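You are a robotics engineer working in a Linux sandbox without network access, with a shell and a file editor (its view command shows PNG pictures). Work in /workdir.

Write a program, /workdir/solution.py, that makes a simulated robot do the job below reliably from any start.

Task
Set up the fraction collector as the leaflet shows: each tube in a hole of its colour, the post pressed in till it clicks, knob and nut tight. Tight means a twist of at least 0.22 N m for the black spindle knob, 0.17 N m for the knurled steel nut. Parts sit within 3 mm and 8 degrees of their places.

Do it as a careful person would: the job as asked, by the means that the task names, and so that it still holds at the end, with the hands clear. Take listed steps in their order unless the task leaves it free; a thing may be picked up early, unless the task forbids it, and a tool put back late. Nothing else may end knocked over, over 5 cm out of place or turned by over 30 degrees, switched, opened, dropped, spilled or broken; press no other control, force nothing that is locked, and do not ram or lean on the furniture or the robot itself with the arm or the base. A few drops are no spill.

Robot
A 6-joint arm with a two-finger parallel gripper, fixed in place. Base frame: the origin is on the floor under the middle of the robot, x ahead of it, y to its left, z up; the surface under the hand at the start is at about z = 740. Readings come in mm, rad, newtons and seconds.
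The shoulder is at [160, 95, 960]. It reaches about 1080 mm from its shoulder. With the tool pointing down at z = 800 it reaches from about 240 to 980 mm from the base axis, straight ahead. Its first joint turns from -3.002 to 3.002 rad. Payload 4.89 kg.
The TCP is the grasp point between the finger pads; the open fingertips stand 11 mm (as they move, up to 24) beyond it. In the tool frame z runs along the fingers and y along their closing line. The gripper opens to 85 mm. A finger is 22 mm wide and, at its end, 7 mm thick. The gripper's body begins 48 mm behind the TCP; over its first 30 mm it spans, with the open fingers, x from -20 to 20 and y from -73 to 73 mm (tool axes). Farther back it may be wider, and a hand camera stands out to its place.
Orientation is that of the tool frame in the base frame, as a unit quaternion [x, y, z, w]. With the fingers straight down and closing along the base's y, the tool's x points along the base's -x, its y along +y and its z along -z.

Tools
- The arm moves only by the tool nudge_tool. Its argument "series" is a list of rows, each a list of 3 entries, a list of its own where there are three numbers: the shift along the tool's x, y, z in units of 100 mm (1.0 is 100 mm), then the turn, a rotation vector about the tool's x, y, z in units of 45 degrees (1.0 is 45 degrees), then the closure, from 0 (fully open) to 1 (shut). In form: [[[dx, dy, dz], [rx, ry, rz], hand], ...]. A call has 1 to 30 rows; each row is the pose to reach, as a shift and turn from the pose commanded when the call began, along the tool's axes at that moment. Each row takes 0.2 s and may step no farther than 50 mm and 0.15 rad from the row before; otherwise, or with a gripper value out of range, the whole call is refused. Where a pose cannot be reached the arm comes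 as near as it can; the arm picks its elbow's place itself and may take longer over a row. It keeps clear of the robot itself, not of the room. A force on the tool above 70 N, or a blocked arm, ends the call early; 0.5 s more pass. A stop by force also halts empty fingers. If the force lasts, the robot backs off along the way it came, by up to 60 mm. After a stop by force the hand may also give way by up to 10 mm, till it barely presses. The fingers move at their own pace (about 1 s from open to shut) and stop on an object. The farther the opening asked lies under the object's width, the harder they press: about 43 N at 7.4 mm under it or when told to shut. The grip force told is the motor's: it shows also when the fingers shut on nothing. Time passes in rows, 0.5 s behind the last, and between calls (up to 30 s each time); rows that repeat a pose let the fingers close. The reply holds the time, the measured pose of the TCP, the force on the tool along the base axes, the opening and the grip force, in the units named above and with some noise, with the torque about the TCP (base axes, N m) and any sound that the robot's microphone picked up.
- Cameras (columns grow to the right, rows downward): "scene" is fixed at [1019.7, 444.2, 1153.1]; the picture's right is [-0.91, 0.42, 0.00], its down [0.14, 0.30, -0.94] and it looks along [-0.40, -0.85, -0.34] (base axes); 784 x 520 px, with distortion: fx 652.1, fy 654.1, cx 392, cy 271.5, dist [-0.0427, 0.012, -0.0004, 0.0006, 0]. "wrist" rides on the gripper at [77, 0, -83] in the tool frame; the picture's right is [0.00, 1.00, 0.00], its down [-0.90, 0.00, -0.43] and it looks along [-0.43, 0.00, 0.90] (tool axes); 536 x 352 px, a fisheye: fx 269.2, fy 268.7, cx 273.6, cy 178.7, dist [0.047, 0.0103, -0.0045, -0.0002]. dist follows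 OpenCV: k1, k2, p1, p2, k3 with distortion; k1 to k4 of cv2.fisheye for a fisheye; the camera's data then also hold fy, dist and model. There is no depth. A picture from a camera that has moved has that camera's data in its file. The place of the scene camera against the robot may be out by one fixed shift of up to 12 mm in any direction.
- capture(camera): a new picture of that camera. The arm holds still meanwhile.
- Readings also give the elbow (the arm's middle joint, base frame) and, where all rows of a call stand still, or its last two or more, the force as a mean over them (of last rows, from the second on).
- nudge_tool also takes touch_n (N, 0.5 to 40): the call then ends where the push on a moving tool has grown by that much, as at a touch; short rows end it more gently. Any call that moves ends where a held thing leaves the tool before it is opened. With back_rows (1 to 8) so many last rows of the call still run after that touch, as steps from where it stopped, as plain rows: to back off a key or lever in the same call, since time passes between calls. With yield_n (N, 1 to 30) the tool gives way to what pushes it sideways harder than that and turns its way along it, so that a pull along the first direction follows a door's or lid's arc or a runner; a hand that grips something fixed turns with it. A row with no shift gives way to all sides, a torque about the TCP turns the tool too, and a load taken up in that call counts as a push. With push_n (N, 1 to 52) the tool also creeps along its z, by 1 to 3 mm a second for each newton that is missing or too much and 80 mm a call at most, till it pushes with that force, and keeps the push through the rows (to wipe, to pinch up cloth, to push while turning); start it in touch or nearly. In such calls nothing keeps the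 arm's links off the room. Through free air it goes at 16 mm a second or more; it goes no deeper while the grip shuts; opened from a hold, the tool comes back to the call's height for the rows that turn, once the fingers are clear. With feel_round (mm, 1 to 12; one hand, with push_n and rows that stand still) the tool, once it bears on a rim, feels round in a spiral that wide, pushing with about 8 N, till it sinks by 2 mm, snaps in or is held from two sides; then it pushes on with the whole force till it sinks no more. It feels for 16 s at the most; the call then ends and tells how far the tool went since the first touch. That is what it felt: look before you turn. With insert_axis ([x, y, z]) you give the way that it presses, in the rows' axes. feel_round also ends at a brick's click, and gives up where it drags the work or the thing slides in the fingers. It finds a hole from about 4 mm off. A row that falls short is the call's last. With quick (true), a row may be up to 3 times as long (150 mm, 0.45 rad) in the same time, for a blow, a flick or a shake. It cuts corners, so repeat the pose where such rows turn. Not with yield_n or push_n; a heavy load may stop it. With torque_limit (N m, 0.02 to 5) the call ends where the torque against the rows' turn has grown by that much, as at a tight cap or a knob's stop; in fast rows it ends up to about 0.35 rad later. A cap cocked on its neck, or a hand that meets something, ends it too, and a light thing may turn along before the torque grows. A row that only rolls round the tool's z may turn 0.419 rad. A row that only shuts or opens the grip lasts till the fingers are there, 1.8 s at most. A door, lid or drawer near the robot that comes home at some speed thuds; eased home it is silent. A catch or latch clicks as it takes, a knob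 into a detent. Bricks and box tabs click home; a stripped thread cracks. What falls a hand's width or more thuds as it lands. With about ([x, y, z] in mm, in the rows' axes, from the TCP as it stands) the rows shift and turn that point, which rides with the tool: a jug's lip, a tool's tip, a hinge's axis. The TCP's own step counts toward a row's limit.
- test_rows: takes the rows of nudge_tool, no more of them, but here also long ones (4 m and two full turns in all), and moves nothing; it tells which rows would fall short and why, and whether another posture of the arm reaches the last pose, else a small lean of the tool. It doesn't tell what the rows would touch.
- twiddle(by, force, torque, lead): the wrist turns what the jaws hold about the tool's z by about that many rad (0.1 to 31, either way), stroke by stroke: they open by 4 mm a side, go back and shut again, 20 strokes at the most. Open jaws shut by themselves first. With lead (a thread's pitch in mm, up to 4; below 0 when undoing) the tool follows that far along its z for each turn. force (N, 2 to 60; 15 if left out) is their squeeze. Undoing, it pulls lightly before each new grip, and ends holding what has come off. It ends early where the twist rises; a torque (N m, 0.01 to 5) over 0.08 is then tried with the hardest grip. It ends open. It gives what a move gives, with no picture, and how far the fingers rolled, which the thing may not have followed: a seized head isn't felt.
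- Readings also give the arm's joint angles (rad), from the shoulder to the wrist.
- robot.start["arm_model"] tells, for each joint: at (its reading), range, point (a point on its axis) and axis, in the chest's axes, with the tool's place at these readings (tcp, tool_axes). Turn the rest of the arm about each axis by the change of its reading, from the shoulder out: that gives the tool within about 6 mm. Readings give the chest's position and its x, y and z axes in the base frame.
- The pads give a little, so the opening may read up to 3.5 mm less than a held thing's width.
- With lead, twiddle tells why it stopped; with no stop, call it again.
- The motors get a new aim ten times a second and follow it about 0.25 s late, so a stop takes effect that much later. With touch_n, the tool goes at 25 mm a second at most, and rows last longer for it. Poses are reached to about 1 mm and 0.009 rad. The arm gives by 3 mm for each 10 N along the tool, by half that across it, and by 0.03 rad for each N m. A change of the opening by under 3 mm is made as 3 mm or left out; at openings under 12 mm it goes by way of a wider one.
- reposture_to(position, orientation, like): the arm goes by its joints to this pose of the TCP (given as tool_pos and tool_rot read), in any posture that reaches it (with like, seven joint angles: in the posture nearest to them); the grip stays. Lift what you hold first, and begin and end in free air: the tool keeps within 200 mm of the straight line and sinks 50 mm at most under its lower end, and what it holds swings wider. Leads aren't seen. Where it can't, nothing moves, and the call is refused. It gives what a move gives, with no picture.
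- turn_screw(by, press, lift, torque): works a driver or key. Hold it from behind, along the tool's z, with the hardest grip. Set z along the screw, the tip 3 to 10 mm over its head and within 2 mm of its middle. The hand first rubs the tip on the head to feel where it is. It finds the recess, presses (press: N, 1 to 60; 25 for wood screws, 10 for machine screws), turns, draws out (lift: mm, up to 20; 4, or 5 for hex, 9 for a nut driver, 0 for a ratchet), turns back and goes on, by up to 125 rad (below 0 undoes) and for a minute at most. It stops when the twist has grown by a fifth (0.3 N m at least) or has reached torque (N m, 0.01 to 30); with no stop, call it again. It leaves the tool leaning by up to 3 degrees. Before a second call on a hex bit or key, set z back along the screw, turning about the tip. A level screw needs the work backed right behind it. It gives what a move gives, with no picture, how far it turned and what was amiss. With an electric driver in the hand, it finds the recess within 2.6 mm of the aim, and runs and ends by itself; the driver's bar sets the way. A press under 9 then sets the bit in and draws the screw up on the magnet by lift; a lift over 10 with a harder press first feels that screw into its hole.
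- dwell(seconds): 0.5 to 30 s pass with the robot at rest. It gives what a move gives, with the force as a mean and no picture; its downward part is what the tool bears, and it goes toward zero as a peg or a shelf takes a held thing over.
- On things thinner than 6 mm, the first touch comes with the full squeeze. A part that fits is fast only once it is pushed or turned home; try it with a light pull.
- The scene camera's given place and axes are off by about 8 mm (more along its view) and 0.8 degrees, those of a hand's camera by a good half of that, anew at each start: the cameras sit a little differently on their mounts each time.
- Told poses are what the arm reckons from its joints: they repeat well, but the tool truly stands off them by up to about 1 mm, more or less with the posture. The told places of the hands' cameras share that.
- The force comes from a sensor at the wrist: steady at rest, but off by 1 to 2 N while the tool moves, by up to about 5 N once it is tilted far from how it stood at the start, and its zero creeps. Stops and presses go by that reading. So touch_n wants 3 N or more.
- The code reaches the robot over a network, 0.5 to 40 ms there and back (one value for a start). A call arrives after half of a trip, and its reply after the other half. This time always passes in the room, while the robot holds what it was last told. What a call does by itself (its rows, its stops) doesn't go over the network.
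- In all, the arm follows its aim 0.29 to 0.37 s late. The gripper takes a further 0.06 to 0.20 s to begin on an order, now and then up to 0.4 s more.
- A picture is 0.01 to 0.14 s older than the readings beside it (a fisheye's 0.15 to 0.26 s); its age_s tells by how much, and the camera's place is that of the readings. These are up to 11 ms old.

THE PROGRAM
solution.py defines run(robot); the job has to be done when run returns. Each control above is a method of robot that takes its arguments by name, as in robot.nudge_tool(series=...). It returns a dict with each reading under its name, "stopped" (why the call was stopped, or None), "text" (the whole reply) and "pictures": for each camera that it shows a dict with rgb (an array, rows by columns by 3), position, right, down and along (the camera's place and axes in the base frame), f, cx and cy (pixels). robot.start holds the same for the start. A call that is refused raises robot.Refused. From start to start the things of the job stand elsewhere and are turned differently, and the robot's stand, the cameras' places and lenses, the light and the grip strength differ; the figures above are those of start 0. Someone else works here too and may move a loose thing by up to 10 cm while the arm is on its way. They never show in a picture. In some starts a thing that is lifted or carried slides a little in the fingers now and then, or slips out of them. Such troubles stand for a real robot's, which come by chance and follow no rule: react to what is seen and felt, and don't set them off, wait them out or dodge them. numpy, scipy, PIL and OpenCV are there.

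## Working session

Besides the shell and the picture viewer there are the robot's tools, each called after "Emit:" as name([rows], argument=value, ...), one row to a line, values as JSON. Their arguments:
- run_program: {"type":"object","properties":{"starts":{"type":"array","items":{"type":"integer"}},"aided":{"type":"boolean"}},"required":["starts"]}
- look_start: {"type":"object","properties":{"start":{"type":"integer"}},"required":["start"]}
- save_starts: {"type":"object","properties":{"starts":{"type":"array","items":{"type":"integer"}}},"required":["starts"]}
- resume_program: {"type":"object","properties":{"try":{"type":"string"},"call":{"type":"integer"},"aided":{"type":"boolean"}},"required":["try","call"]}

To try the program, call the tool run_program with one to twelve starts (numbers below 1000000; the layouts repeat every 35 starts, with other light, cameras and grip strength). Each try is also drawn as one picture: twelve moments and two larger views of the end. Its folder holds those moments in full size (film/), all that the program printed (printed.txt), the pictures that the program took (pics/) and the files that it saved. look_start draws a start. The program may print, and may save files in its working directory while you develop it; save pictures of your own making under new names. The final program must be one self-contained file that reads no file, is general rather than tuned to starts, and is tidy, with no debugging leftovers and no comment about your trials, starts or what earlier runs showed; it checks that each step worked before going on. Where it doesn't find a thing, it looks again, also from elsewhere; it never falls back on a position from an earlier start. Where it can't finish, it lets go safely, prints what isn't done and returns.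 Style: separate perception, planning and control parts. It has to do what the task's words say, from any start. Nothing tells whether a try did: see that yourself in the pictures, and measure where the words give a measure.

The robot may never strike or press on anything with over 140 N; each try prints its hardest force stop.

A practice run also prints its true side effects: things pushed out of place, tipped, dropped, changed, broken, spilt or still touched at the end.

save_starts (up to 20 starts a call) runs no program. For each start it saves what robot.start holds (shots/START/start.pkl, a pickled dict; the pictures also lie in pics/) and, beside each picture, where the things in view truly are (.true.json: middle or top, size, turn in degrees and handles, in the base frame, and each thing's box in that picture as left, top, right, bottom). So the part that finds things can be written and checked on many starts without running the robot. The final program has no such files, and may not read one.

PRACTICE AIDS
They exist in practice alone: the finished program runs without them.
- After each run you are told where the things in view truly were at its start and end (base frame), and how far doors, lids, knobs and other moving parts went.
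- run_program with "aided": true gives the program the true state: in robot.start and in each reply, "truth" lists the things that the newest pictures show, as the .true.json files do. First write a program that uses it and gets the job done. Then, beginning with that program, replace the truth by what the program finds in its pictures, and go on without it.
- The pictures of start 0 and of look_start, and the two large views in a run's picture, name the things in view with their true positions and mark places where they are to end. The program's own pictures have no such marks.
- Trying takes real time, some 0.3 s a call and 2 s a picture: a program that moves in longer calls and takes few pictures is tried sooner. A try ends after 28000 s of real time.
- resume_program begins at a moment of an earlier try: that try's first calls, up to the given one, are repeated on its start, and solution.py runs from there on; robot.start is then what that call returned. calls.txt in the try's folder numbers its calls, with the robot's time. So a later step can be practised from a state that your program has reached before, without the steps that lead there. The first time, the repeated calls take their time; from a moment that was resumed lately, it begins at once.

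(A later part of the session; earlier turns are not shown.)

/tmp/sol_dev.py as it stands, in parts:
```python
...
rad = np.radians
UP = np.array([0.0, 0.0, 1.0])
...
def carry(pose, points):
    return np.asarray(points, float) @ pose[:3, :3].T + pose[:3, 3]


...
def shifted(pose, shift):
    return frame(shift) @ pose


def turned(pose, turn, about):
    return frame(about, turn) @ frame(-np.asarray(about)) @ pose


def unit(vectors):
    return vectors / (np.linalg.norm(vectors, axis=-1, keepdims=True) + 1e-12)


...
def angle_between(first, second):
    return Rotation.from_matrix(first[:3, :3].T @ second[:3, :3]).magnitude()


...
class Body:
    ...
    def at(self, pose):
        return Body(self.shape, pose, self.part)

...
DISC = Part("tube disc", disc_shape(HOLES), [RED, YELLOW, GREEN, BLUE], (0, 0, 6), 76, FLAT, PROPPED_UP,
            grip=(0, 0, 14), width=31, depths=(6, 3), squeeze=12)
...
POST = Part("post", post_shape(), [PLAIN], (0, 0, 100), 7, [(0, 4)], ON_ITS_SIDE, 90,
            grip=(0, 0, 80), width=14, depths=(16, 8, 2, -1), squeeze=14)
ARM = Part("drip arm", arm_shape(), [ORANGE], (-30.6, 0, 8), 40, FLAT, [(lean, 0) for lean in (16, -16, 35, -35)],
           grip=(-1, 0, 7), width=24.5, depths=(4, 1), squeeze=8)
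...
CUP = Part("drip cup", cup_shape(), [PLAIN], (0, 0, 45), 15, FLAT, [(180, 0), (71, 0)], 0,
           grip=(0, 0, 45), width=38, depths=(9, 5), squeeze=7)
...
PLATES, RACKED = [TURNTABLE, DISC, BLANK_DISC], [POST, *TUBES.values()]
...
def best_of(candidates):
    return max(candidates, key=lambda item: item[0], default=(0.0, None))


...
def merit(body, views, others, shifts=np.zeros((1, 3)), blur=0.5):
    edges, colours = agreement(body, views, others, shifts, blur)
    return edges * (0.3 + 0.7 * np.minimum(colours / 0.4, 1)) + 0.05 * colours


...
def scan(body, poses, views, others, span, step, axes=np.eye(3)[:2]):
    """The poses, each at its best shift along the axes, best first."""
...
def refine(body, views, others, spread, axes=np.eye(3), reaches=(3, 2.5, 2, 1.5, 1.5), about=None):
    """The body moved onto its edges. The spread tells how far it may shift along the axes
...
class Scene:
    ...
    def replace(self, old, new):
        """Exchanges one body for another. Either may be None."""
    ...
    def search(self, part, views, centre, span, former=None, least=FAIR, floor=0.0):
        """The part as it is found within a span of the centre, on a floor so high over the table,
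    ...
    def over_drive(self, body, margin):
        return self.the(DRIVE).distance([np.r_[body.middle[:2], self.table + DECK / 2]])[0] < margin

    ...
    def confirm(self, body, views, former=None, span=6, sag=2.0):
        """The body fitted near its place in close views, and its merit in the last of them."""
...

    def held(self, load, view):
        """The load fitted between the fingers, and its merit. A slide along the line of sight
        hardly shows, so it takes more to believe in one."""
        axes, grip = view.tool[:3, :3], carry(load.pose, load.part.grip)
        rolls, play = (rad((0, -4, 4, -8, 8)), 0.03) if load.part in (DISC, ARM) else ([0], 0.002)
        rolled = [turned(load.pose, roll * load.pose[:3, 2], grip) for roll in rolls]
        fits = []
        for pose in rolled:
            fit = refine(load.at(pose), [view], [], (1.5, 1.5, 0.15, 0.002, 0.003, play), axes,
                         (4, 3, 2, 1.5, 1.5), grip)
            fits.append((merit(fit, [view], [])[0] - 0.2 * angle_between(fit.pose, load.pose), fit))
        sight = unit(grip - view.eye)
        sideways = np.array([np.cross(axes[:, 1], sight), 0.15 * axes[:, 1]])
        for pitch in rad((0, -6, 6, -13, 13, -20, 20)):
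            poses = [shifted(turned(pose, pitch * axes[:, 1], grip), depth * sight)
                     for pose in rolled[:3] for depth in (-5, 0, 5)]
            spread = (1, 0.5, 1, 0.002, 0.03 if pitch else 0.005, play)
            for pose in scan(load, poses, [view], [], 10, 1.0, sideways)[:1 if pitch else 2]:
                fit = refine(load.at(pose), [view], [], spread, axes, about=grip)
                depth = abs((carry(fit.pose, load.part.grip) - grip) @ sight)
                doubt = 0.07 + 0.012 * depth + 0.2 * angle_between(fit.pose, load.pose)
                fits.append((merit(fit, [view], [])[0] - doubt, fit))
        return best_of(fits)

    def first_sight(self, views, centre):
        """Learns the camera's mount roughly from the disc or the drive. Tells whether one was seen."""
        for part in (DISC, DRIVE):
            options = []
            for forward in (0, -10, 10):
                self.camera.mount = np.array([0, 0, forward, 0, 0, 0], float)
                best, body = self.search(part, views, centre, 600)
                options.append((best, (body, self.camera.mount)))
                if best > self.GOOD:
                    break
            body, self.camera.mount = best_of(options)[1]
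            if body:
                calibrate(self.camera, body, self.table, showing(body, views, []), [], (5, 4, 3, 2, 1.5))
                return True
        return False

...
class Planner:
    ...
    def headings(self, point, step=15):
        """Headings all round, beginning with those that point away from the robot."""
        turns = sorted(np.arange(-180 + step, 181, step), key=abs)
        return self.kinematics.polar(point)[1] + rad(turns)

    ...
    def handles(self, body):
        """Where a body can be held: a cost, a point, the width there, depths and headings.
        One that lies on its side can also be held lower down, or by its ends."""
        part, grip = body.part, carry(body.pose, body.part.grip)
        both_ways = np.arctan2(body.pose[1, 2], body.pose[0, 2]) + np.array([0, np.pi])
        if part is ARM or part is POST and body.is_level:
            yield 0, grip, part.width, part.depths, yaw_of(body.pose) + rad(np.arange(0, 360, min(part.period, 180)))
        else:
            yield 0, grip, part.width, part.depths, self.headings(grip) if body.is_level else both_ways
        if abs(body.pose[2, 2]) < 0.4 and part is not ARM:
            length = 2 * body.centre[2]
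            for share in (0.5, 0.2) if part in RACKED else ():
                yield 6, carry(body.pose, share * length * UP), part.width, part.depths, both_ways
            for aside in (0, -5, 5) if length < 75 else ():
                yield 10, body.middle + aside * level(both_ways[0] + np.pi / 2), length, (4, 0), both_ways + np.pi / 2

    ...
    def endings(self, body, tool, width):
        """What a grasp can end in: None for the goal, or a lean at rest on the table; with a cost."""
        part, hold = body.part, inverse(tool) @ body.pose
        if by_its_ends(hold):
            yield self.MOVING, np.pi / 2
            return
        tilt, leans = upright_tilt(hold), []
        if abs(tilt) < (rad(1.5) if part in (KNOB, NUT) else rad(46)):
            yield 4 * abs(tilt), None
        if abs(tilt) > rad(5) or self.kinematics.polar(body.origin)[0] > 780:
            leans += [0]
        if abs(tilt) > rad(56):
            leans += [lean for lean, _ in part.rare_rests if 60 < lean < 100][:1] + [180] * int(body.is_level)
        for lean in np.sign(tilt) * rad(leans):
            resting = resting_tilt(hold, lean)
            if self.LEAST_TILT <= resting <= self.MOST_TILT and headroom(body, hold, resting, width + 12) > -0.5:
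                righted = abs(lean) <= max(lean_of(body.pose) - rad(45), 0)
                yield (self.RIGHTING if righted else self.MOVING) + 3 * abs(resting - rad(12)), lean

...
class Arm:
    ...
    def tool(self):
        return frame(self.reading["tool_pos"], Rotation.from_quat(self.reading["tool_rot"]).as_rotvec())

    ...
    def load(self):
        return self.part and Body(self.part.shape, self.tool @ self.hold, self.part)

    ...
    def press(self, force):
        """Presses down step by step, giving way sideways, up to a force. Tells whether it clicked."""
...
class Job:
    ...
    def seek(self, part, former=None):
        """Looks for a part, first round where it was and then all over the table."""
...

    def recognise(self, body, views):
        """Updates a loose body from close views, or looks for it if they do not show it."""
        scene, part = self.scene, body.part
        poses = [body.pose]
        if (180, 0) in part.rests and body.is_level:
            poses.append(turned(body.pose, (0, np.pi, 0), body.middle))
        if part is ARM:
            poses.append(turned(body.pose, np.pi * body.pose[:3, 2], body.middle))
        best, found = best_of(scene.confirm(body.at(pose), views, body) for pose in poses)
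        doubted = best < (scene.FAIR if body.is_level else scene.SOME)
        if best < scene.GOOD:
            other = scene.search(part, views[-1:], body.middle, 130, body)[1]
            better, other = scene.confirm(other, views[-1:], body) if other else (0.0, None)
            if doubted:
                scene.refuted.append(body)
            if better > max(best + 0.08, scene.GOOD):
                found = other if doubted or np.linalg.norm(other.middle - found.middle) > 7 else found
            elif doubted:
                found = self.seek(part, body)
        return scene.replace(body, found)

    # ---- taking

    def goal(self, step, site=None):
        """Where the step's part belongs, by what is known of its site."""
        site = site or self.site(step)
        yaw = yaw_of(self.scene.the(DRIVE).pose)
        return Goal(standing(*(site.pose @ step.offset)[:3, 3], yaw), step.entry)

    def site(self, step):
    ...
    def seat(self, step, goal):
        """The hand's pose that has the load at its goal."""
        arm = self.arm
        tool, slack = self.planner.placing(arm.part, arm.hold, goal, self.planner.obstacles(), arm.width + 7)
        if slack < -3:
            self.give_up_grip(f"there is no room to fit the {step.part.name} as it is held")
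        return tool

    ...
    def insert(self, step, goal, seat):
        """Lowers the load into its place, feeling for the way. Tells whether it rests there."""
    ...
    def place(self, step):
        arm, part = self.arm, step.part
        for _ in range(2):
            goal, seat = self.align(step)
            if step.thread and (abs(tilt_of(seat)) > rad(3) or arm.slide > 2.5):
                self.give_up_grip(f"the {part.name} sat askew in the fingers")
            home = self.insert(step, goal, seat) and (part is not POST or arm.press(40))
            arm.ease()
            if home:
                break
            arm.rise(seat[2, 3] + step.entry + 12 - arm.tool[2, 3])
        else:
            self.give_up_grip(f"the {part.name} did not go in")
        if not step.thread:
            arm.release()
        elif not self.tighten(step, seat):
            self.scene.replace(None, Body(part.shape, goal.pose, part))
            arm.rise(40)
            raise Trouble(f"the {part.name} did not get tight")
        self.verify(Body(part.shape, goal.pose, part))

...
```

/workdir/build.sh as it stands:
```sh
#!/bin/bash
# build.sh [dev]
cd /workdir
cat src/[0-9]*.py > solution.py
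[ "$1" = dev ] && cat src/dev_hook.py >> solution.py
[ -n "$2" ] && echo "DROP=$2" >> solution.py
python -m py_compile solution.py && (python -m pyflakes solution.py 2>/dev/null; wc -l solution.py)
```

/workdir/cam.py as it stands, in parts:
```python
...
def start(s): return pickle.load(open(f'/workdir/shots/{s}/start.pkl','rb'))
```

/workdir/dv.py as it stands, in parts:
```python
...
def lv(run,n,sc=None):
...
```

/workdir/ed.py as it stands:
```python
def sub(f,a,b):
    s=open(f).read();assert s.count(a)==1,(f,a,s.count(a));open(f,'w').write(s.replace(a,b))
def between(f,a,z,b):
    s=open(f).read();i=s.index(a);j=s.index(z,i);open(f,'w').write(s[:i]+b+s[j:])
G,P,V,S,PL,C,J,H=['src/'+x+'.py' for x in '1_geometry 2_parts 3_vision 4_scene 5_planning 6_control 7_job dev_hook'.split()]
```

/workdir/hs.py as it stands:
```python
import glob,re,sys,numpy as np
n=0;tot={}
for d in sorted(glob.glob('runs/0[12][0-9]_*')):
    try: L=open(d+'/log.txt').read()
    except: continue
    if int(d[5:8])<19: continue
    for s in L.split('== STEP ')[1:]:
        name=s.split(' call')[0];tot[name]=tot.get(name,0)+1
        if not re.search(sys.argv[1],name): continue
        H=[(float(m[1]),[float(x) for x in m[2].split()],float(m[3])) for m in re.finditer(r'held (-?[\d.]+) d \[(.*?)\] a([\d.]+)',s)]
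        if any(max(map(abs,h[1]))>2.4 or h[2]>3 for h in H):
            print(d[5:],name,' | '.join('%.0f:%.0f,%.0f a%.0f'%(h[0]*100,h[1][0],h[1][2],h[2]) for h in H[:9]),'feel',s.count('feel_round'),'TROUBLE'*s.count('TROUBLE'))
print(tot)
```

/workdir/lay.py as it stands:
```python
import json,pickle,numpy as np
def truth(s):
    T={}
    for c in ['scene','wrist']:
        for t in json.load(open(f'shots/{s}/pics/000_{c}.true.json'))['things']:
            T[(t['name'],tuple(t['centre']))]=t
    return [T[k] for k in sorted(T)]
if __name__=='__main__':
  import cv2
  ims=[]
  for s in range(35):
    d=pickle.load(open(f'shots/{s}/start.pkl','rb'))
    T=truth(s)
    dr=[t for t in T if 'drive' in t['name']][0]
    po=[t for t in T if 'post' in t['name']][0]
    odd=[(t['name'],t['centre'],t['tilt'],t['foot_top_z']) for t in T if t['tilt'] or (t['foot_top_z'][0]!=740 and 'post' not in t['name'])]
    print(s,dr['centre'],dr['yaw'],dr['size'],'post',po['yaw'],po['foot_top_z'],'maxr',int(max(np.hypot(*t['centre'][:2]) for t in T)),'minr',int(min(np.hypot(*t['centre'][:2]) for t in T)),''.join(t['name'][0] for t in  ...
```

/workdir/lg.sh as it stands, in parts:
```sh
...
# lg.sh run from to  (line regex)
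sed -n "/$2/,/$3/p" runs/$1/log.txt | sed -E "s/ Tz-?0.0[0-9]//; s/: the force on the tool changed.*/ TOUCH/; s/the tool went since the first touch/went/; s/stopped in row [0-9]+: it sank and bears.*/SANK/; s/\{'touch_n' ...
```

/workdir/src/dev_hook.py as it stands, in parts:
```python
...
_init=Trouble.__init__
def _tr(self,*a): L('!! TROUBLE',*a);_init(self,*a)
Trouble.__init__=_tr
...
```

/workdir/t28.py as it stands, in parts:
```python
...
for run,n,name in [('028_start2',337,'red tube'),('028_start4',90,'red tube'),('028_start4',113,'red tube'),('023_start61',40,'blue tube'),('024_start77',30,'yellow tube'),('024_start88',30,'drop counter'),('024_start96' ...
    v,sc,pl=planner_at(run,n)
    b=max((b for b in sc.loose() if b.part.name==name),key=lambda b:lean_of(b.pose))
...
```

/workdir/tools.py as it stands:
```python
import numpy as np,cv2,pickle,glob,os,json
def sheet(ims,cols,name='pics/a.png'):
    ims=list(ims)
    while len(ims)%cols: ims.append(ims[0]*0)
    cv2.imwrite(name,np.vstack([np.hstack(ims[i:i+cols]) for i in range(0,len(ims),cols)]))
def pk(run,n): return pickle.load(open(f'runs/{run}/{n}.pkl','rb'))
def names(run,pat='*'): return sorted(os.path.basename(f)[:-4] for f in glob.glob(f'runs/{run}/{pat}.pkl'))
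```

View /workdir/pics/a.png

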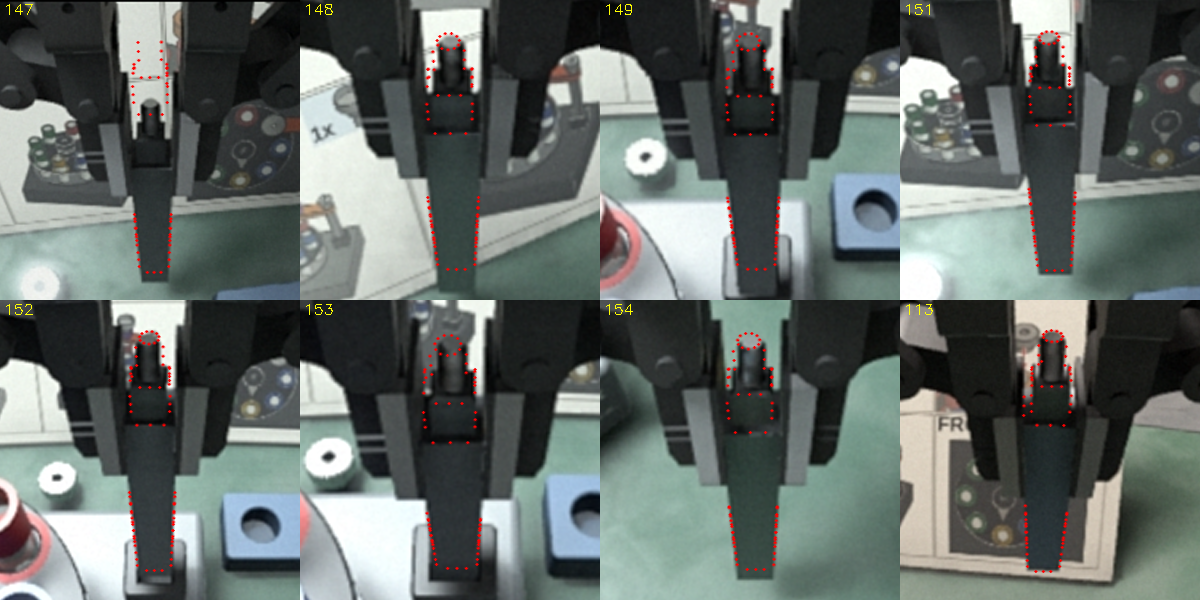

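```bash
cd /workdir && for x in "123 knob" "123 nut" "117 nut" "131 nut" "123 drip.cup" "131 drip.cup" "120 nut"; do set -- $x; echo "## $x"; awk -v p="== STEP $2" '/== STEP/{q=($0~p)} q' runs/029_start$1/log.txt | grep -E "inspected|grasp|TROUBLE|set_down|TESTDROP|confirm" | sed -E 's/inspected [a-z ]+\(/i(/; s/ y-?[0-9.]+//g; s/!! TROUBLE//; s/ d \[.*//; s/ [0-9.]+s$//; s/([0-9])\.[0-9]{4,}/\1/; s/ (drip cup|nut|knob)\(/(/g; s/confirm \[[0-9]+, /c[/' | tail -n +3 | uniq | head -${N:-26} | cut -c1-110; done
```

```text
## 123 knob
 c[35] 0.30(486.6,326.0,22.6 l180)
 grasp(486.2,326.0,-0.1) 486.2,326.0,30.1 h67 t0.0 o48 None slack 9.9
!! TESTDROP
 the knob slipped out of the fingers
 i(516.3,287.9,-0.9) -> None
 i(760.3,663.9,-0.9) -> None
 i(920.3,515.9,-0.9) -> None
 i(476.3,239.9,-0.9) -> None
 i(750.4,148.6,94.0) ->(750.2,148.8,97.4)
 grasp(750.2,148.8,97.4) 750.2,148.8,127.5 h-3 t0.0 o48 None slack 9.3
 c[65] 0.21(748.0,149.4,97.3)
 c[65] 0.22(745.8,150.8,119.1 l180)
 i(820.3,-248.1,-0.9) -> None
 i(580.3,307.9,-0.9) -> None
 i(948.3,503.9,-0.9) -> None
 i(751.6,217.8,79.3 l98) -> None
 i(878.6,721.1,19.8 l109) ->(881.5,719.0,18.1 l101)
 there is no room to take the knob
 c[92] 0.39(882.7,719.1,17.4 l101)
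 confirm [92] 0.52(882.0,718.7,18.4 l101)
 there is no room to take the knob
 c[94] 0.17(881.6,719.0,17.9 l101)
 i(1072.3,-80.1,-0.9) -> None
 the knob was not found
 the knob could not be fitted
## 123 nut
 c[254] 0.21(534.0,384.2,17.4 l180)
 grasp(534.1,384.0,0.3) 534.1,384.0,31.4 h39 t0.0 o37 None slack 9.5
!! TESTDROP
 the nut slipped out of the fingers
 i(528.3,551.9,-0.9) -> None
 i(824.3,99.9,-0.9) ->(833.3,99.1,13.1 l94)
 grasp(833.3,99.1,13.1 l94) 828.9,99.1,31.6 h-1 t-24.0 o37 -1 slack -3.6
 c[266] 0.36(833.5,100.1,12.0 l92)
 confirm [266] 0.66(834.9,99.7,10.1 l99)
 there is no room to take the nut
 c[268] 0.26(834.0,100.4,11.8 l96)
 there is no room to take the nut
 c[270] 0.36(834.3,99.3,12.6 l97)
 confirm [270] 0.59(834.8,96.7,10.5 l98)
 there is no room to take the nut
 c[272] 0.27(834.6,98.9,12.9 l98)
 there is no room to take the nut
 the nut could not be fitted
## 117 nut
 c[129] 0.28(586.9,64.5,17.7 l180)
 grasp(586.8,64.6,-0.1) 586.8,64.6,31.0 h7 t0.0 o37 None slack 9.5
!! TESTDROP
 the nut slipped out of the fingers
 i(983.9,204.4,-1.0) -> None
 i(835.9,180.4,-1.0) -> None
 i(780.2,-241.3,114.4 l180) ->(780.4,-241.1,113.8 l180)
 grasp(780.4,-241.1,113.8 l180) 774.0,-228.4,120.3 h-64 t36.0 o37 -1 slack -1.1
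 c[144] 0.53(779.8,-241.3,114.7 l180)
 c[144] 0.07(775.3,-241.4,95.5)
 grasp(779.8,-241.3,114.7 l180) 773.5,-228.7,121.2 h-64 t36.0 o37 -1 slack -0.7
 the fingers met something on their way to the nut
 grasp(779.8,-241.3,114.7 l180) 791.5,-231.0,115.8 h41 t-48.0 o37 1 slack -3.8
 c[146] 0.80(780.6,-241.4,114.8 l180)
 c[146] 0.59(781.4,-241.2,96.6)
 grasp(780.6,-241.4,114.8 l180) 792.3,-231.1,115.9 h41 t-48.0 o37 1 slack -3.7
 the fingers met something on their way to the nut
 grasp(780.6,-241.4,114.8 l180) 774.6,-229.4,121.8 h116 t-34.0 o37 3 slack -1.1
 c[148] 0.75(780.0,-241.3,114.1 l180)
 c[148] 0.60(780.0,-241.4,95.9)
 grasp(780.0,-241.3,114.1 l180) 774.0,-229.2,121.0 h116 t-34.0 o37 3 slack -0.7
 the fingers met something on their way to the nut
 grasp(780.0,-241.3,114.1 l180) 773.7,-228.6,120.6 h-64 t36.0 o37 -1 slack -0.9
 c[150] 0.49(779.4,-241.4,115.2 l180)
 c[150] 0.17(775.5,-241.4,95.4)
 grasp(779.4,-241.4,115.2 l180) 765.5,-244.2,121.7 h11 t36.0 o37 -1 slack -3.8
## 131 nut
 c[127] 0.33(335.5,344.6,19.5 l180)
 grasp(332.7,341.3,0.9) 332.7,341.3,32.0 h51 t0.0 o37 None slack 9.5
!! TESTDROP
 the nut slipped out of the fingers
 i(481.0,291.1,0.4) -> None
 i(453.0,619.1,0.4) -> None
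 i(505.0,599.1,0.4) -> None
 i(347.3,479.3,61.4 l98) -> None
 i(849.0,599.1,0.4) -> None
 i(-49.2,829.8,17.7 l180) -> None
 i(342.8,522.2,75.6 l103) -> None
 i(9.4,1028.6,-0.5) -> None
 the nut was not found
 the nut could not be fitted
## 123 drip.cup
 confirm [286] 0.72(533.0,261.1,3.1 l72)
 grasp(533.0,261.1,3.1 l72) 491.7,234.1,29.0 h33 t28.0 o51 None slack 9.0
 c[288] 0.53(533.0,255.3,2.6 l70)
 grasp(533.0,255.3,2.6 l70) 488.2,232.3,29.3 h27 t36.0 o51 None slack 9.4
 c[290] 0.66(530.0,256.4,1.1 l67)
 grasp(530.0,256.4,1.1 l67) 487.5,231.2,30.2 h31 t36.0 o51 None slack 10.3
!! TESTDROP
 the drip cup slipped out of the fingers
 i(680.3,-252.1,-0.9) -> None
 i(608.3,115.9,-0.9) -> None
 i(804.3,267.9,-0.9) -> None
 i(879.7,219.2,0.5) -> None
 i(344.3,143.9,-0.9) ->(332.1,137.3,51.2 l180)
 grasp(332.1,137.3,51.2 l180) 332.1,137.3,24.0 h27 t0.0 o51 -3 slack 6.6
 c[317] 0.47(331.8,137.2,52.2 l180)
 grasp(331.8,137.2,52.2 l180) 331.8,137.2,25.0 h27 t0.0 o51 -3 slack 7.7
 set_down -3
 grasp(436.0,248.0,52.0 l180) 436.0,248.0,24.8 h33 t0.0 o51 -3 slack 7.5
 c[320] 0.55(435.8,247.6,52.3 l180)
 grasp(435.8,247.6,52.3 l180) 435.8,247.6,25.1 h33 t0.0 o51 -3 slack 7.8
 set_down -3
 grasp(436.5,248.2,51.3 l180) 436.5,248.2,24.1 h33 t0.0 o51 -3 slack 6.8
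 c[323] 0.53(436.3,247.9,51.6 l180)
 grasp(436.3,247.9,51.6 l180) 436.3,247.9,24.4 h33 t0.0 o51 -3 slack 7.0
 set_down -3
 grasp(436.2,248.0,51.9 l180) 436.0,248.3,24.7 h33 t0.0 o51 3 slack 7.3
## 131 drip.cup
 grasp(128.3,427.3,0.4) 128.3,427.3,59.2 h81 t0.0 o51 None slack 18.5
!! TESTDROP
 the drip cup slipped out of the fingers
 i(271.7,422.8,51.3 l180) ->(271.6,423.2,52.3 l180)
 grasp(271.6,423.2,52.3 l180) 271.6,423.2,25.1 h63 t0.0 o51 -3 slack 6.4
 c[270] 0.58(271.2,423.4,52.4 l180)
 grasp(271.2,423.4,52.4 l180) 271.2,423.4,25.2 h63 t0.0 o51 3 slack 6.6
 set_down 3
 grasp(273.0,423.1,52.7 l180) 272.6,423.2,25.5 h63 t0.0 o51 -3 slack 6.8
 c[273] 0.58(272.6,422.7,52.5 l180)
 grasp(272.6,422.7,52.5 l180) 272.6,422.7,25.3 h63 t0.0 o51 -3 slack 6.6
 set_down -3
 grasp(273.0,423.1,52.3 l180) 273.0,423.1,25.1 h63 t0.0 o51 3 slack 6.4
 c[276] -0.00(273.3,422.7,52.1 l180)
 confirm [276] 0.69(237.4,462.5,52.2 l180)
 grasp(237.4,462.5,52.2 l180) 237.4,462.5,25.0 h69 t0.0 o51 -3 slack 6.3
 c[278] 0.58(237.4,462.3,53.0 l180)
 grasp(237.4,462.3,53.0 l180) 237.4,462.3,25.8 h69 t0.0 o51 -3 slack 7.2
 set_down -3
 grasp(236.6,459.8,52.8 l180) 236.6,459.8,25.6 h69 t0.0 o51 -3 slack 7.0
 c[281] 0.58(237.1,459.3,52.3 l180)
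 grasp(237.1,459.3,52.3 l180) 237.1,459.3,25.1 h69 t0.0 o51 -3 slack 6.5
 set_down -3
 the drip cup is not yet the right way up
 grasp(236.9,459.0,51.9 l180) 237.0,459.1,24.7 h69 t0.0 o51 3 slack 6.1
 c[284] 0.60(236.8,458.2,52.3 l180)
## 120 nut
 c[131] 0.30(323.0,324.9,16.7 l180)
 grasp(323.1,324.7,-0.5) 323.1,324.7,30.6 h51 t0.0 o37 None slack 9.5
!! TESTDROP
 the nut slipped out of the fingers
 i(601.4,258.1,-1.3) ->(581.5,317.0,62.5 l89)
 grasp(581.5,317.0,62.5 l89) 560.1,295.6,74.9 h-135 t-55.0 o37 0.0 slack 4.4
 c[140] 0.32(576.5,318.6,62.4 l91)
 grasp(576.5,318.6,62.4 l91) 550.4,298.7,76.0 h-143 t-55.0 o37 0.0 slack 4.9
 c[142] 0.30(570.6,323.8,62.3 l92)
 grasp(570.6,323.8,62.3 l92) 551.1,304.7,77.2 h44 t43.0 o37 -0.0 slack 5.3
 c[144] 0.00(577.1,317.5,63.4 l95)
 i(609.4,250.1,-1.3) -> None
 i(193.4,958.1,-1.3) -> None
 i(305.4,638.1,-1.3) -> None
 i(686.2,291.6,50.4) ->(686.1,291.8,66.6 l180)
 grasp(686.1,291.8,66.6 l180) 687.0,286.9,77.1 h100 t12.0 o37 -3 slack 4.8
 c[162] 0.57(685.7,291.6,67.2 l180)
 c[162] 0.37(685.9,291.4,49.5)
 grasp(685.7,291.6,67.2 l180) 686.5,286.6,77.7 h100 t12.0 o37 -3 slack 4.9
 set_down -3
 grasp(613.9,133.8,17.4 l180) 627.4,137.0,25.0 h14 t-48.0 o37 1 slack 5.2
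 c[165] 0.78(613.1,133.7,17.0 l180)
 c[165] 0.51(613.4,133.8,-0.2)
 grasp(613.1,133.7,17.0 l180) 626.6,137.0,24.6 h14 t-48.0 o37 1 slack 4.9
 set_down 1
 grasp(604.9,131.8,12.2 l90) 630.0,137.8,25.0 h13 t-48.0 o37 0.0 slack 5.3
```

```bash
cd /workdir && for f in $(grep -l "left the tool" runs/0[12]*/log.txt); do grep -B3 "left the tool" $f | sed -E "s/ F\[.*\] Tz[-0-9.]+//; s/\{'touch_n': ([0-9.]+)\}/T\1/; s/; the commanded.*//" | cut -c1-130 | sed "s/^/$(echo $f | cut -c6-17) /"; done | head -60
```

```text
029_start112   .44 t137  n3 552.0,-12.3,74.0 h-1 t0.1 w44.1/0
029_start112   .45 t140 T5 n11 552.7,-12.4,38.3 h-1 t0.1 w44.1/0
029_start112   .46 t141  n3 552.6,-12.3,38.3 h-1 t0.1 w31.9/35
029_start112   .47 t143 T14 n6 552.4,-12.4,69.1 h-1 t0.2 w18.8/0 stopped in row 3: the held thing left the tool
029_start112 --
029_start112   .66 t173  n3 551.7,-11.8,73.9 h-1 t0.0 w44.1/0
029_start112   .67 t176 T5 n11 551.4,-12.3,38.4 h-1 t0.0 w44.1/0
029_start112   .68 t177  n3 551.4,-12.3,38.5 h-1 t0.0 w31.9/35
029_start112   .69 t179 T14 n6 551.6,-12.2,77.5 h-1 t0.0 w18.8/0 stopped in row 4: the held thing left the tool
029_start120   .104 t265  n3 613.7,215.6,38.7 h-77 t-23.7 w21.8/27
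029_start120   .105 t268 T14 n6 613.4,215.6,88.8 h-77 t-23.7 w21.8/26
029_start120  set_down 1.5707963267948966
029_start120   .106 t271  n24 542.3,228.0,188.0 h-29 t-13.4 w14.0/0 heard: thud stopped in row 11: the held thing left the tool
029_start120 --
029_start120   .652 t1770 T5 n14 604.4,196.5,31.1 h40 t-24.0 w51.1/0
029_start120   .653 t1772  n3 604.4,196.5,31.2 h40 t-24.0 w37.4/16
029_start120   .654 t1775 T14 n6 604.2,196.5,81.1 h40 t-24.0 w37.4/16
029_start120   .655 t1777  n15 604.4,196.9,216.1 h40 t-23.9 w31.6/0 stopped in row 4: the held thing left the tool
029_start123   .1026 t2804  n3 435.4,248.3,88.4 h33 t-0.1 w50.4/0
029_start123   .1027 t2809 T5 n18 435.7,248.2,25.1 h33 t-0.1 w49.9/0
029_start123   .1028 t2810  n3 435.6,248.1,25.2 h33 t0.4 w36.7/18
029_start123   .1029 t2813 T14 n6 435.3,248.3,69.4 h33 t0.5 w30.4/0 stopped in row 4: the held thing left the tool
029_start131   .815 t2356  n4 236.7,458.9,69.4 h69 t0.0 w37.2/29
029_start131  held 0.49 d [-0.5  1.1 -0. ] a0.0
029_start131  view 288 236.7,458.9,69.4 h69 t0.0
029_start131   .817 t2373  n4 237.5,459.3,43.8 h69 t0.0 w30.4/0 stopped in row 4: the held thing left the toolsed: -e expression #1, char 18: unknown option to 's'
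sed: -e expression #1, char 18: unknown option to 's'
sed: -e expression #1, char 18: unknown option to 's'
sed: -e expression #1, char 18: unknown option to 's'
sed: -e expression #1, char 18: unknown option to 's'
sed: -e expression #1, char 18: unknown option to 's'
```

```bash
cd /workdir && for f in $(grep -l "left the tool" runs/01[0-9]*/log.txt runs/02[0-8]*/log.txt); do echo "# $f"; grep -B4 "left the tool" $f | grep -v -E "view|confirm|grasp" | sed -E "s/ F\[.*\] Tz[-0-9.]+//; s/\{'touch_n': ([0-9.]+)\}/T\1/; s/; the commanded.*//" | cut -c1-130 | tail -3; done | head -60
```

```text
# runs/020_start50/log.txt
  .87 t200 T5 n10 539.4,270.8,30.9 h30 t0.0 w47.9/0
  .88 t202  n3 539.4,270.8,31.0 h30 t0.0 w36.0/40
  .89 t203 T14 n6 538.7,270.8,60.2 h30 t0.1 w26.6/0 stopped in row 3: the held thing left the tool
# runs/023_start60/log.txt
  .59 t157  n3 215.5,-541.0,31.0 h-74 t-0.0 w31.6/36
  .60 t160 T14 n6 214.9,-541.3,80.7 h-74 t-0.0 w31.6/36
  .61 t162  n17 214.8,-540.5,178.0 h-74 t0.1 w19.2/0 stopped in row 3: the held thing left the tool
# runs/023_start67/log.txt
  .113 t313  n3 532.5,-295.3,29.3 h-32 t0.1 w35.7/24
  .114 t316 T14 n6 532.5,-295.5,78.8 h-32 t0.1 w35.7/24
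  .115 t318  n16 541.6,-377.0,179.3 h-36 t-0.1 w27.3/0 heard: thud stopped in row 6: the held thing left the tool
# runs/024_start71/log.txt
  .331 t856  n3 584.4,303.2,31.5 h15 t0.1 w24.8/19
  .332 t860 T14 n6 584.6,303.1,80.7 h15 t0.1 w24.8/20
  .333 t863  n16 661.8,410.6,197.0 h58 t-11.0 w15.5/0 stopped in row 11: the held thing left the tool
# runs/024_start73/log.txt
  .63 t169  n3 484.4,350.0,31.5 h39 t-0.0 w31.6/33
  .64 t172 T14 n6 484.8,349.5,81.7 h39 t-0.0 w31.6/33
  .65 t176  n19 288.2,613.4,181.4 h113 t-0.1 w19.5/0 stopped in row 15: the held thing left the tool
# runs/028_start71/log.txt
  .715 t2233 T5 n10 583.7,305.1,30.9 h45 t0.3 w37.2/0
  .716 t2235  n3 583.8,305.1,31.0 h45 t0.3 w24.5/24
  .717 t2237 T14 n6 583.5,305.1,67.8 h45 t0.5 w16.0/0 stopped in row 3: the held thing left the tool
```

```bash
cd /workdir && python - <<'EOF'
from ed import *
sub(PL,'''            leans += [lean for lean, _ in part.rare_rests if 60 < lean < 100][:1] + [180] * int(body.is_level)
''','''            leans += [90, 180] if body.is_level else [90]
''')
sub(PL,'''        if abs(tilt) > rad(56):
''','''        if abs(tilt) > rad(56) and part not in (ARM, *PLATES):
''')
sub(PL,'''        One that lies on its side can also be held lower down, or by its ends."""''','''        One that lies on its side can also be held lower down or by its ends, and an upturned cup by its stem."""''')
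sub(PL,'''        if abs(body.pose[2, 2]) < 0.4 and part is not ARM:
''','''        if part is CUP and body.pose[2, 2] < -0.9:
            yield 0, carry(body.pose, 9 * UP), 7.6, (6, 3), self.headings(grip)
        if abs(body.pose[2, 2]) < 0.4 and part is not ARM:
''')
between(J,'    def recognise(self','    # ---- taking','''    def recognise(self, body, views):
        """Updates a loose body from close views, or looks for it if they do not show it.
        One that has fallen over or onto the drive shows less well."""
        scene, part = self.scene, body.part
        poses = [body.pose]
        if (180, 0) in part.rests and body.is_level:
            poses.append(turned(body.pose, (0, np.pi, 0), body.middle))
        if part is ARM:
            poses.append(turned(body.pose, np.pi * body.pose[:3, 2], body.middle))
        best, found = best_of(scene.confirm(body.at(pose), views, body) for pose in poses)
        plain = body.is_level and not scene.over_drive(body, 0)
        doubted = best < (scene.FAIR if plain else scene.RARE * scene.SOME)
        if best < scene.GOOD:
            other = scene.search(part, views[-1:], body.middle, 130, body)[1]
            better, other = scene.confirm(other, views[-1:], body) if other else (0.0, None)
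            if doubted:
                scene.refuted.append(body)
            if better > max(best + 0.08, scene.GOOD if plain else scene.FAIR):
                found = other if doubted or np.linalg.norm(other.middle - found.middle) > 7 else found
            elif doubted:
                found = self.seek(part, body)
        return scene.replace(body, found)

''')
between(S,'    def held(self','    def first_sight','''    def held(self, load, view):
        """The load fitted between the fingers, and its merit. A slide along the line of sight
        hardly shows, so it takes more to believe in one, unless it goes the way of the weight."""
        axes, grip = view.tool[:3, :3], carry(load.pose, load.part.grip)
        rolls, play = (rad((0, -4, 4, -8, 8)), 0.03) if load.part in (DISC, ARM) else ([0], 0.002)
        rolled = [turned(load.pose, roll * load.pose[:3, 2], grip) for roll in rolls]
        fits = []
        for pose in rolled:
            fit = refine(load.at(pose), [view], [], (1.5, 1.5, 0.15, 0.002, 0.003, play), axes,
                         (4, 3, 2, 1.5, 1.5), grip)
            fits.append((merit(fit, [view], [])[0] - 0.2 * angle_between(fit.pose, load.pose), fit))
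        sight = unit(grip - view.eye)
        sideways = np.array([np.cross(axes[:, 1], sight), 0.15 * axes[:, 1]])
        slides = [-5 * sight, 0 * sight, 5 * sight] + [-12 * UP, -18 * UP] * (load.part in RACKED)
        for pitch in rad((0, -6, 6, -13, 13, -20, 20)):
            poses = [shifted(turned(pose, pitch * axes[:, 1], grip), slide) for pose in rolled[:3] for slide in slides]
            spread = (1, 0.5, 1, 0.002, 0.03 if pitch else 0.005, play)
            for pose in scan(load, poses, [view], [], 10, 1.0, sideways)[:1 if pitch else 2]:
                fit = refine(load.at(pose), [view], [], spread, axes, about=grip)
                slide = carry(fit.pose, load.part.grip) - grip
                oddness = min(abs(slide @ sight), np.hypot(*slide[:2]) + max(slide[2], -0.3 * slide[2]))
                doubt = 0.07 + 0.012 * oddness + 0.2 * angle_between(fit.pose, load.pose)
                fits.append((merit(fit, [view], [])[0] - doubt, fit))
        return best_of(fits)

''')
sub(J,'''            home = self.insert(step, goal, seat) and (part is not POST or arm.press(40))
''','''            home = self.insert(step, goal, seat)
            if part is POST:
                home = -9 < arm.tool[2, 3] - seat[2, 3] < step.entry - 10 and arm.press(40)
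''')
EOF
cat > t38.py <<'EOF'
# held(): new against logged, on post and tube views
from dv import *
import random
random.seed(1);n=bad=0;t0=time.time()
runs=[d for d in sorted(glob.glob('runs/02[3459]_*'))]
for d in runs:
    L=open(d+'/log.txt').read();run=d[5:]
    for m in re.finditer(r'held (-?[\d.]+) d \[(.*?)\] a([\d.]+)\n view (\d+)',L):
        k=int(m[4]);old=np.array(m[2].split(),float);name=L[:m.start()].split('== STEP ')[-1].split(' call')[0]
        if not re.search('tube$|post',name): continue
        if np.abs(old).max()<2.4 and random.random()>(.5 if name=='post' else .2): continue
        v,sc=lv(run,k);D=pickle.load(open(f'{d}/v{k:03d}.pkl','rb'));b=v.held.at(v.tool@D['hold0'])
        mm,f=sc.held(b,v);new=(f.origin-b.origin)@v.tool[:3,:3];n+=1
        if np.abs(new-old).max()>1.5: bad+=1;print(run,k,name,m[1],old,m[3],'->','%.2f'%mm,new.round(1),'%.1f'%np.degrees(angle_between(f.pose,b.pose)))
print(n,bad,time.time()-t0)
EOF
OMP_NUM_THREADS=1 python t38.py
```

```text
023_start67 102 red tube 0.46 [ 0.8 -0.9  7.9] 0.0 -> 0.52 [-1.1 -0.6 10.3] 0.1
023_start67 103 red tube 0.28 [ 0.6 -0.8  7.9] 0.0 -> 0.33 [-1.3 -0.6 10.1] 0.0
029_start112 147 post 0.51 [ 3.9  0.  -3.2] 5.4 -> 0.66 [-0.4  0.1 19.9] 2.3
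029_start112 148 post 0.52 [-6.   0.5  7.6] 5.6 -> 0.62 [ 0.1  0.4 12.9] 0.0
029_start112 149 post 0.53 [-7.1  0.1  7.3] 6.2 -> 0.62 [-3.3 -0.  16.7] 0.0
029_start112 150 post 0.44 [-6.6 -0.4  5.9] 4.8 -> 0.48 [-2.2 -0.4 11. ] 0.1
029_start112 151 post 0.56 [ 0.8 -0.5  7.7] 0.0 -> 0.62 [-3.  -0.3 11.2] 0.1
029_start112 152 post 0.57 [ 0.3 -0.3  7.9] 0.1 -> 0.61 [-2.  -0.2 10.7] 0.1
029_start112 154 post 0.47 [-8.   0.3  6. ] 5.8 -> 0.50 [ 1.5  0.2 17. ] 4.6
029_start112 159 post 0.49 [-0.4  0.   6.6] 0.0 -> 0.48 [-7.1  0.1  1.2] 6.2
029_start123 160 red tube 0.04 [-7.4  0.7 -0.5] 5.8 -> 0.03 [-0.5  0.6  0. ] 0.0
029_start131 80 blue tube 0.47 [ 4.  -0.2 -2.8] 4.7 -> 0.47 [-2.7 -0.3  3.5] 0.0
182 12 50.388067960739136
```

```bash
cd /workdir && python - <<'EOF'
from ed import *
sub(S,'sideways)[:1 if pitch else 2]:','sideways)[:1 if pitch else len(slides) - 1]:')
EOF
OMP_NUM_THREADS=1 python t38.py; sed -i "s/for run,n,name in \[.*\]:/for run,n,name in [('029_start131',270,'drip cup'),('029_start123',317,'drip cup'),('029_start123',288,'drip cup'),('028_start71',-1,'drip cup')]:/; s/    v,sc,pl=planner_at(run,n)/    n=n if n>0 else int(re.findall(r'view (\\\\d+)',open(rundir(run)+'\/log.txt').read())[-1]);v,sc,pl=planner_at(run,n)/" t28.py;  OMP_NUM_THREADS=1 python t28.py
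```

```text
023_start67 102 red tube 0.46 [ 0.8 -0.9  7.9] 0.0 -> 0.52 [-1.1 -0.6 10.3] 0.1
023_start67 103 red tube 0.28 [ 0.6 -0.8  7.9] 0.0 -> 0.33 [-1.3 -0.6 10.1] 0.0
029_start112 147 post 0.51 [ 3.9  0.  -3.2] 5.4 -> 0.66 [-0.4  0.1 19.9] 2.3
029_start112 148 post 0.52 [-6.   0.5  7.6] 5.6 -> 0.62 [ 0.1  0.4 12.9] 0.0
029_start112 149 post 0.53 [-7.1  0.1  7.3] 6.2 -> 0.62 [-3.3 -0.  16.7] 0.0
029_start112 150 post 0.44 [-6.6 -0.4  5.9] 4.8 -> 0.48 [-2.2 -0.4 11. ] 0.1
029_start112 151 post 0.56 [ 0.8 -0.5  7.7] 0.0 -> 0.62 [-3.  -0.3 11.2] 0.1
029_start112 152 post 0.57 [ 0.3 -0.3  7.9] 0.1 -> 0.61 [-2.  -0.2 10.7] 0.1
029_start112 154 post 0.47 [-8.   0.3  6. ] 5.8 -> 0.50 [ 1.5  0.2 17. ] 4.6
029_start123 160 red tube 0.04 [-7.4  0.7 -0.5] 5.8 -> 0.03 [-6.4 -1.4 -4.9] 0.0
029_start131 80 blue tube 0.47 [ 4.  -0.2 -2.8] 4.7 -> 0.47 [-2.7 -0.3  3.5] 0.0
029_start131 82 blue tube 0.54 [-1.8 -0.4  4. ] 0.0 -> 0.54 [-0.6 -0.1  2.4] 0.0
182 12 52.247392654418945
029_start131 drip cup [271.55  423.239 792.253] lean 180 -> tilt -48 lean 90 slack 10.4 w8 1.2s hold z 13
    down 3.4s
029_start131  >> drip cup [265.6   421.445 759.344] lean 90 -> tilt -55 lean None slack 7.2 w38 0.2s hold z 38
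029_start123 drip cup [332.068 137.253 791.179] lean 180 -> tilt -48 lean 90 slack 10.9 w8 0.4s hold z 13
    down 0.2s
029_start123  >> drip cup [425.821 226.489 758.102] lean 90 -> tilt -48 lean None slack 8.7 w38 0.1s hold z 38
029_start123 drip cup [532.999 261.099 743.107] lean 72 -> tilt 28 lean None slack 9.0 w38 0.1s hold z 39
028_start71 drip cup [536.142 579.043 791.419] lean 180 -> tilt 0 lean 180 slack 6.5 w8 10.2s hold z 15
    down 1.0s
028_start71  >> drip cup [261.765 671.277 789.851] lean 180 -> tilt -48 lean 90 slack 10.1 w8 0.5s hold z 13
    down 0.2s
028_start71  >>  >> drip cup [267.619 646.458 757.857] lean 90 -> tilt 36 lean -0.0 slack 9.4 w38 0.1s hold z 40
    down 0.2s
028_start71  >>  >>  >> drip cup [261.765 671.277 738.851] lean 0 -> tilt 0 lean None slack 14.0 w38 0.3s hold z 36
```

```bash
cd /workdir && ./build.sh dev && awk 'length>120{print FILENAME": "FNR": "length}' src/[0-9]*.py
```

```text
2210 solution.py
src/4_scene.py: 257: 121
src/5_planning.py: 184: 124
```

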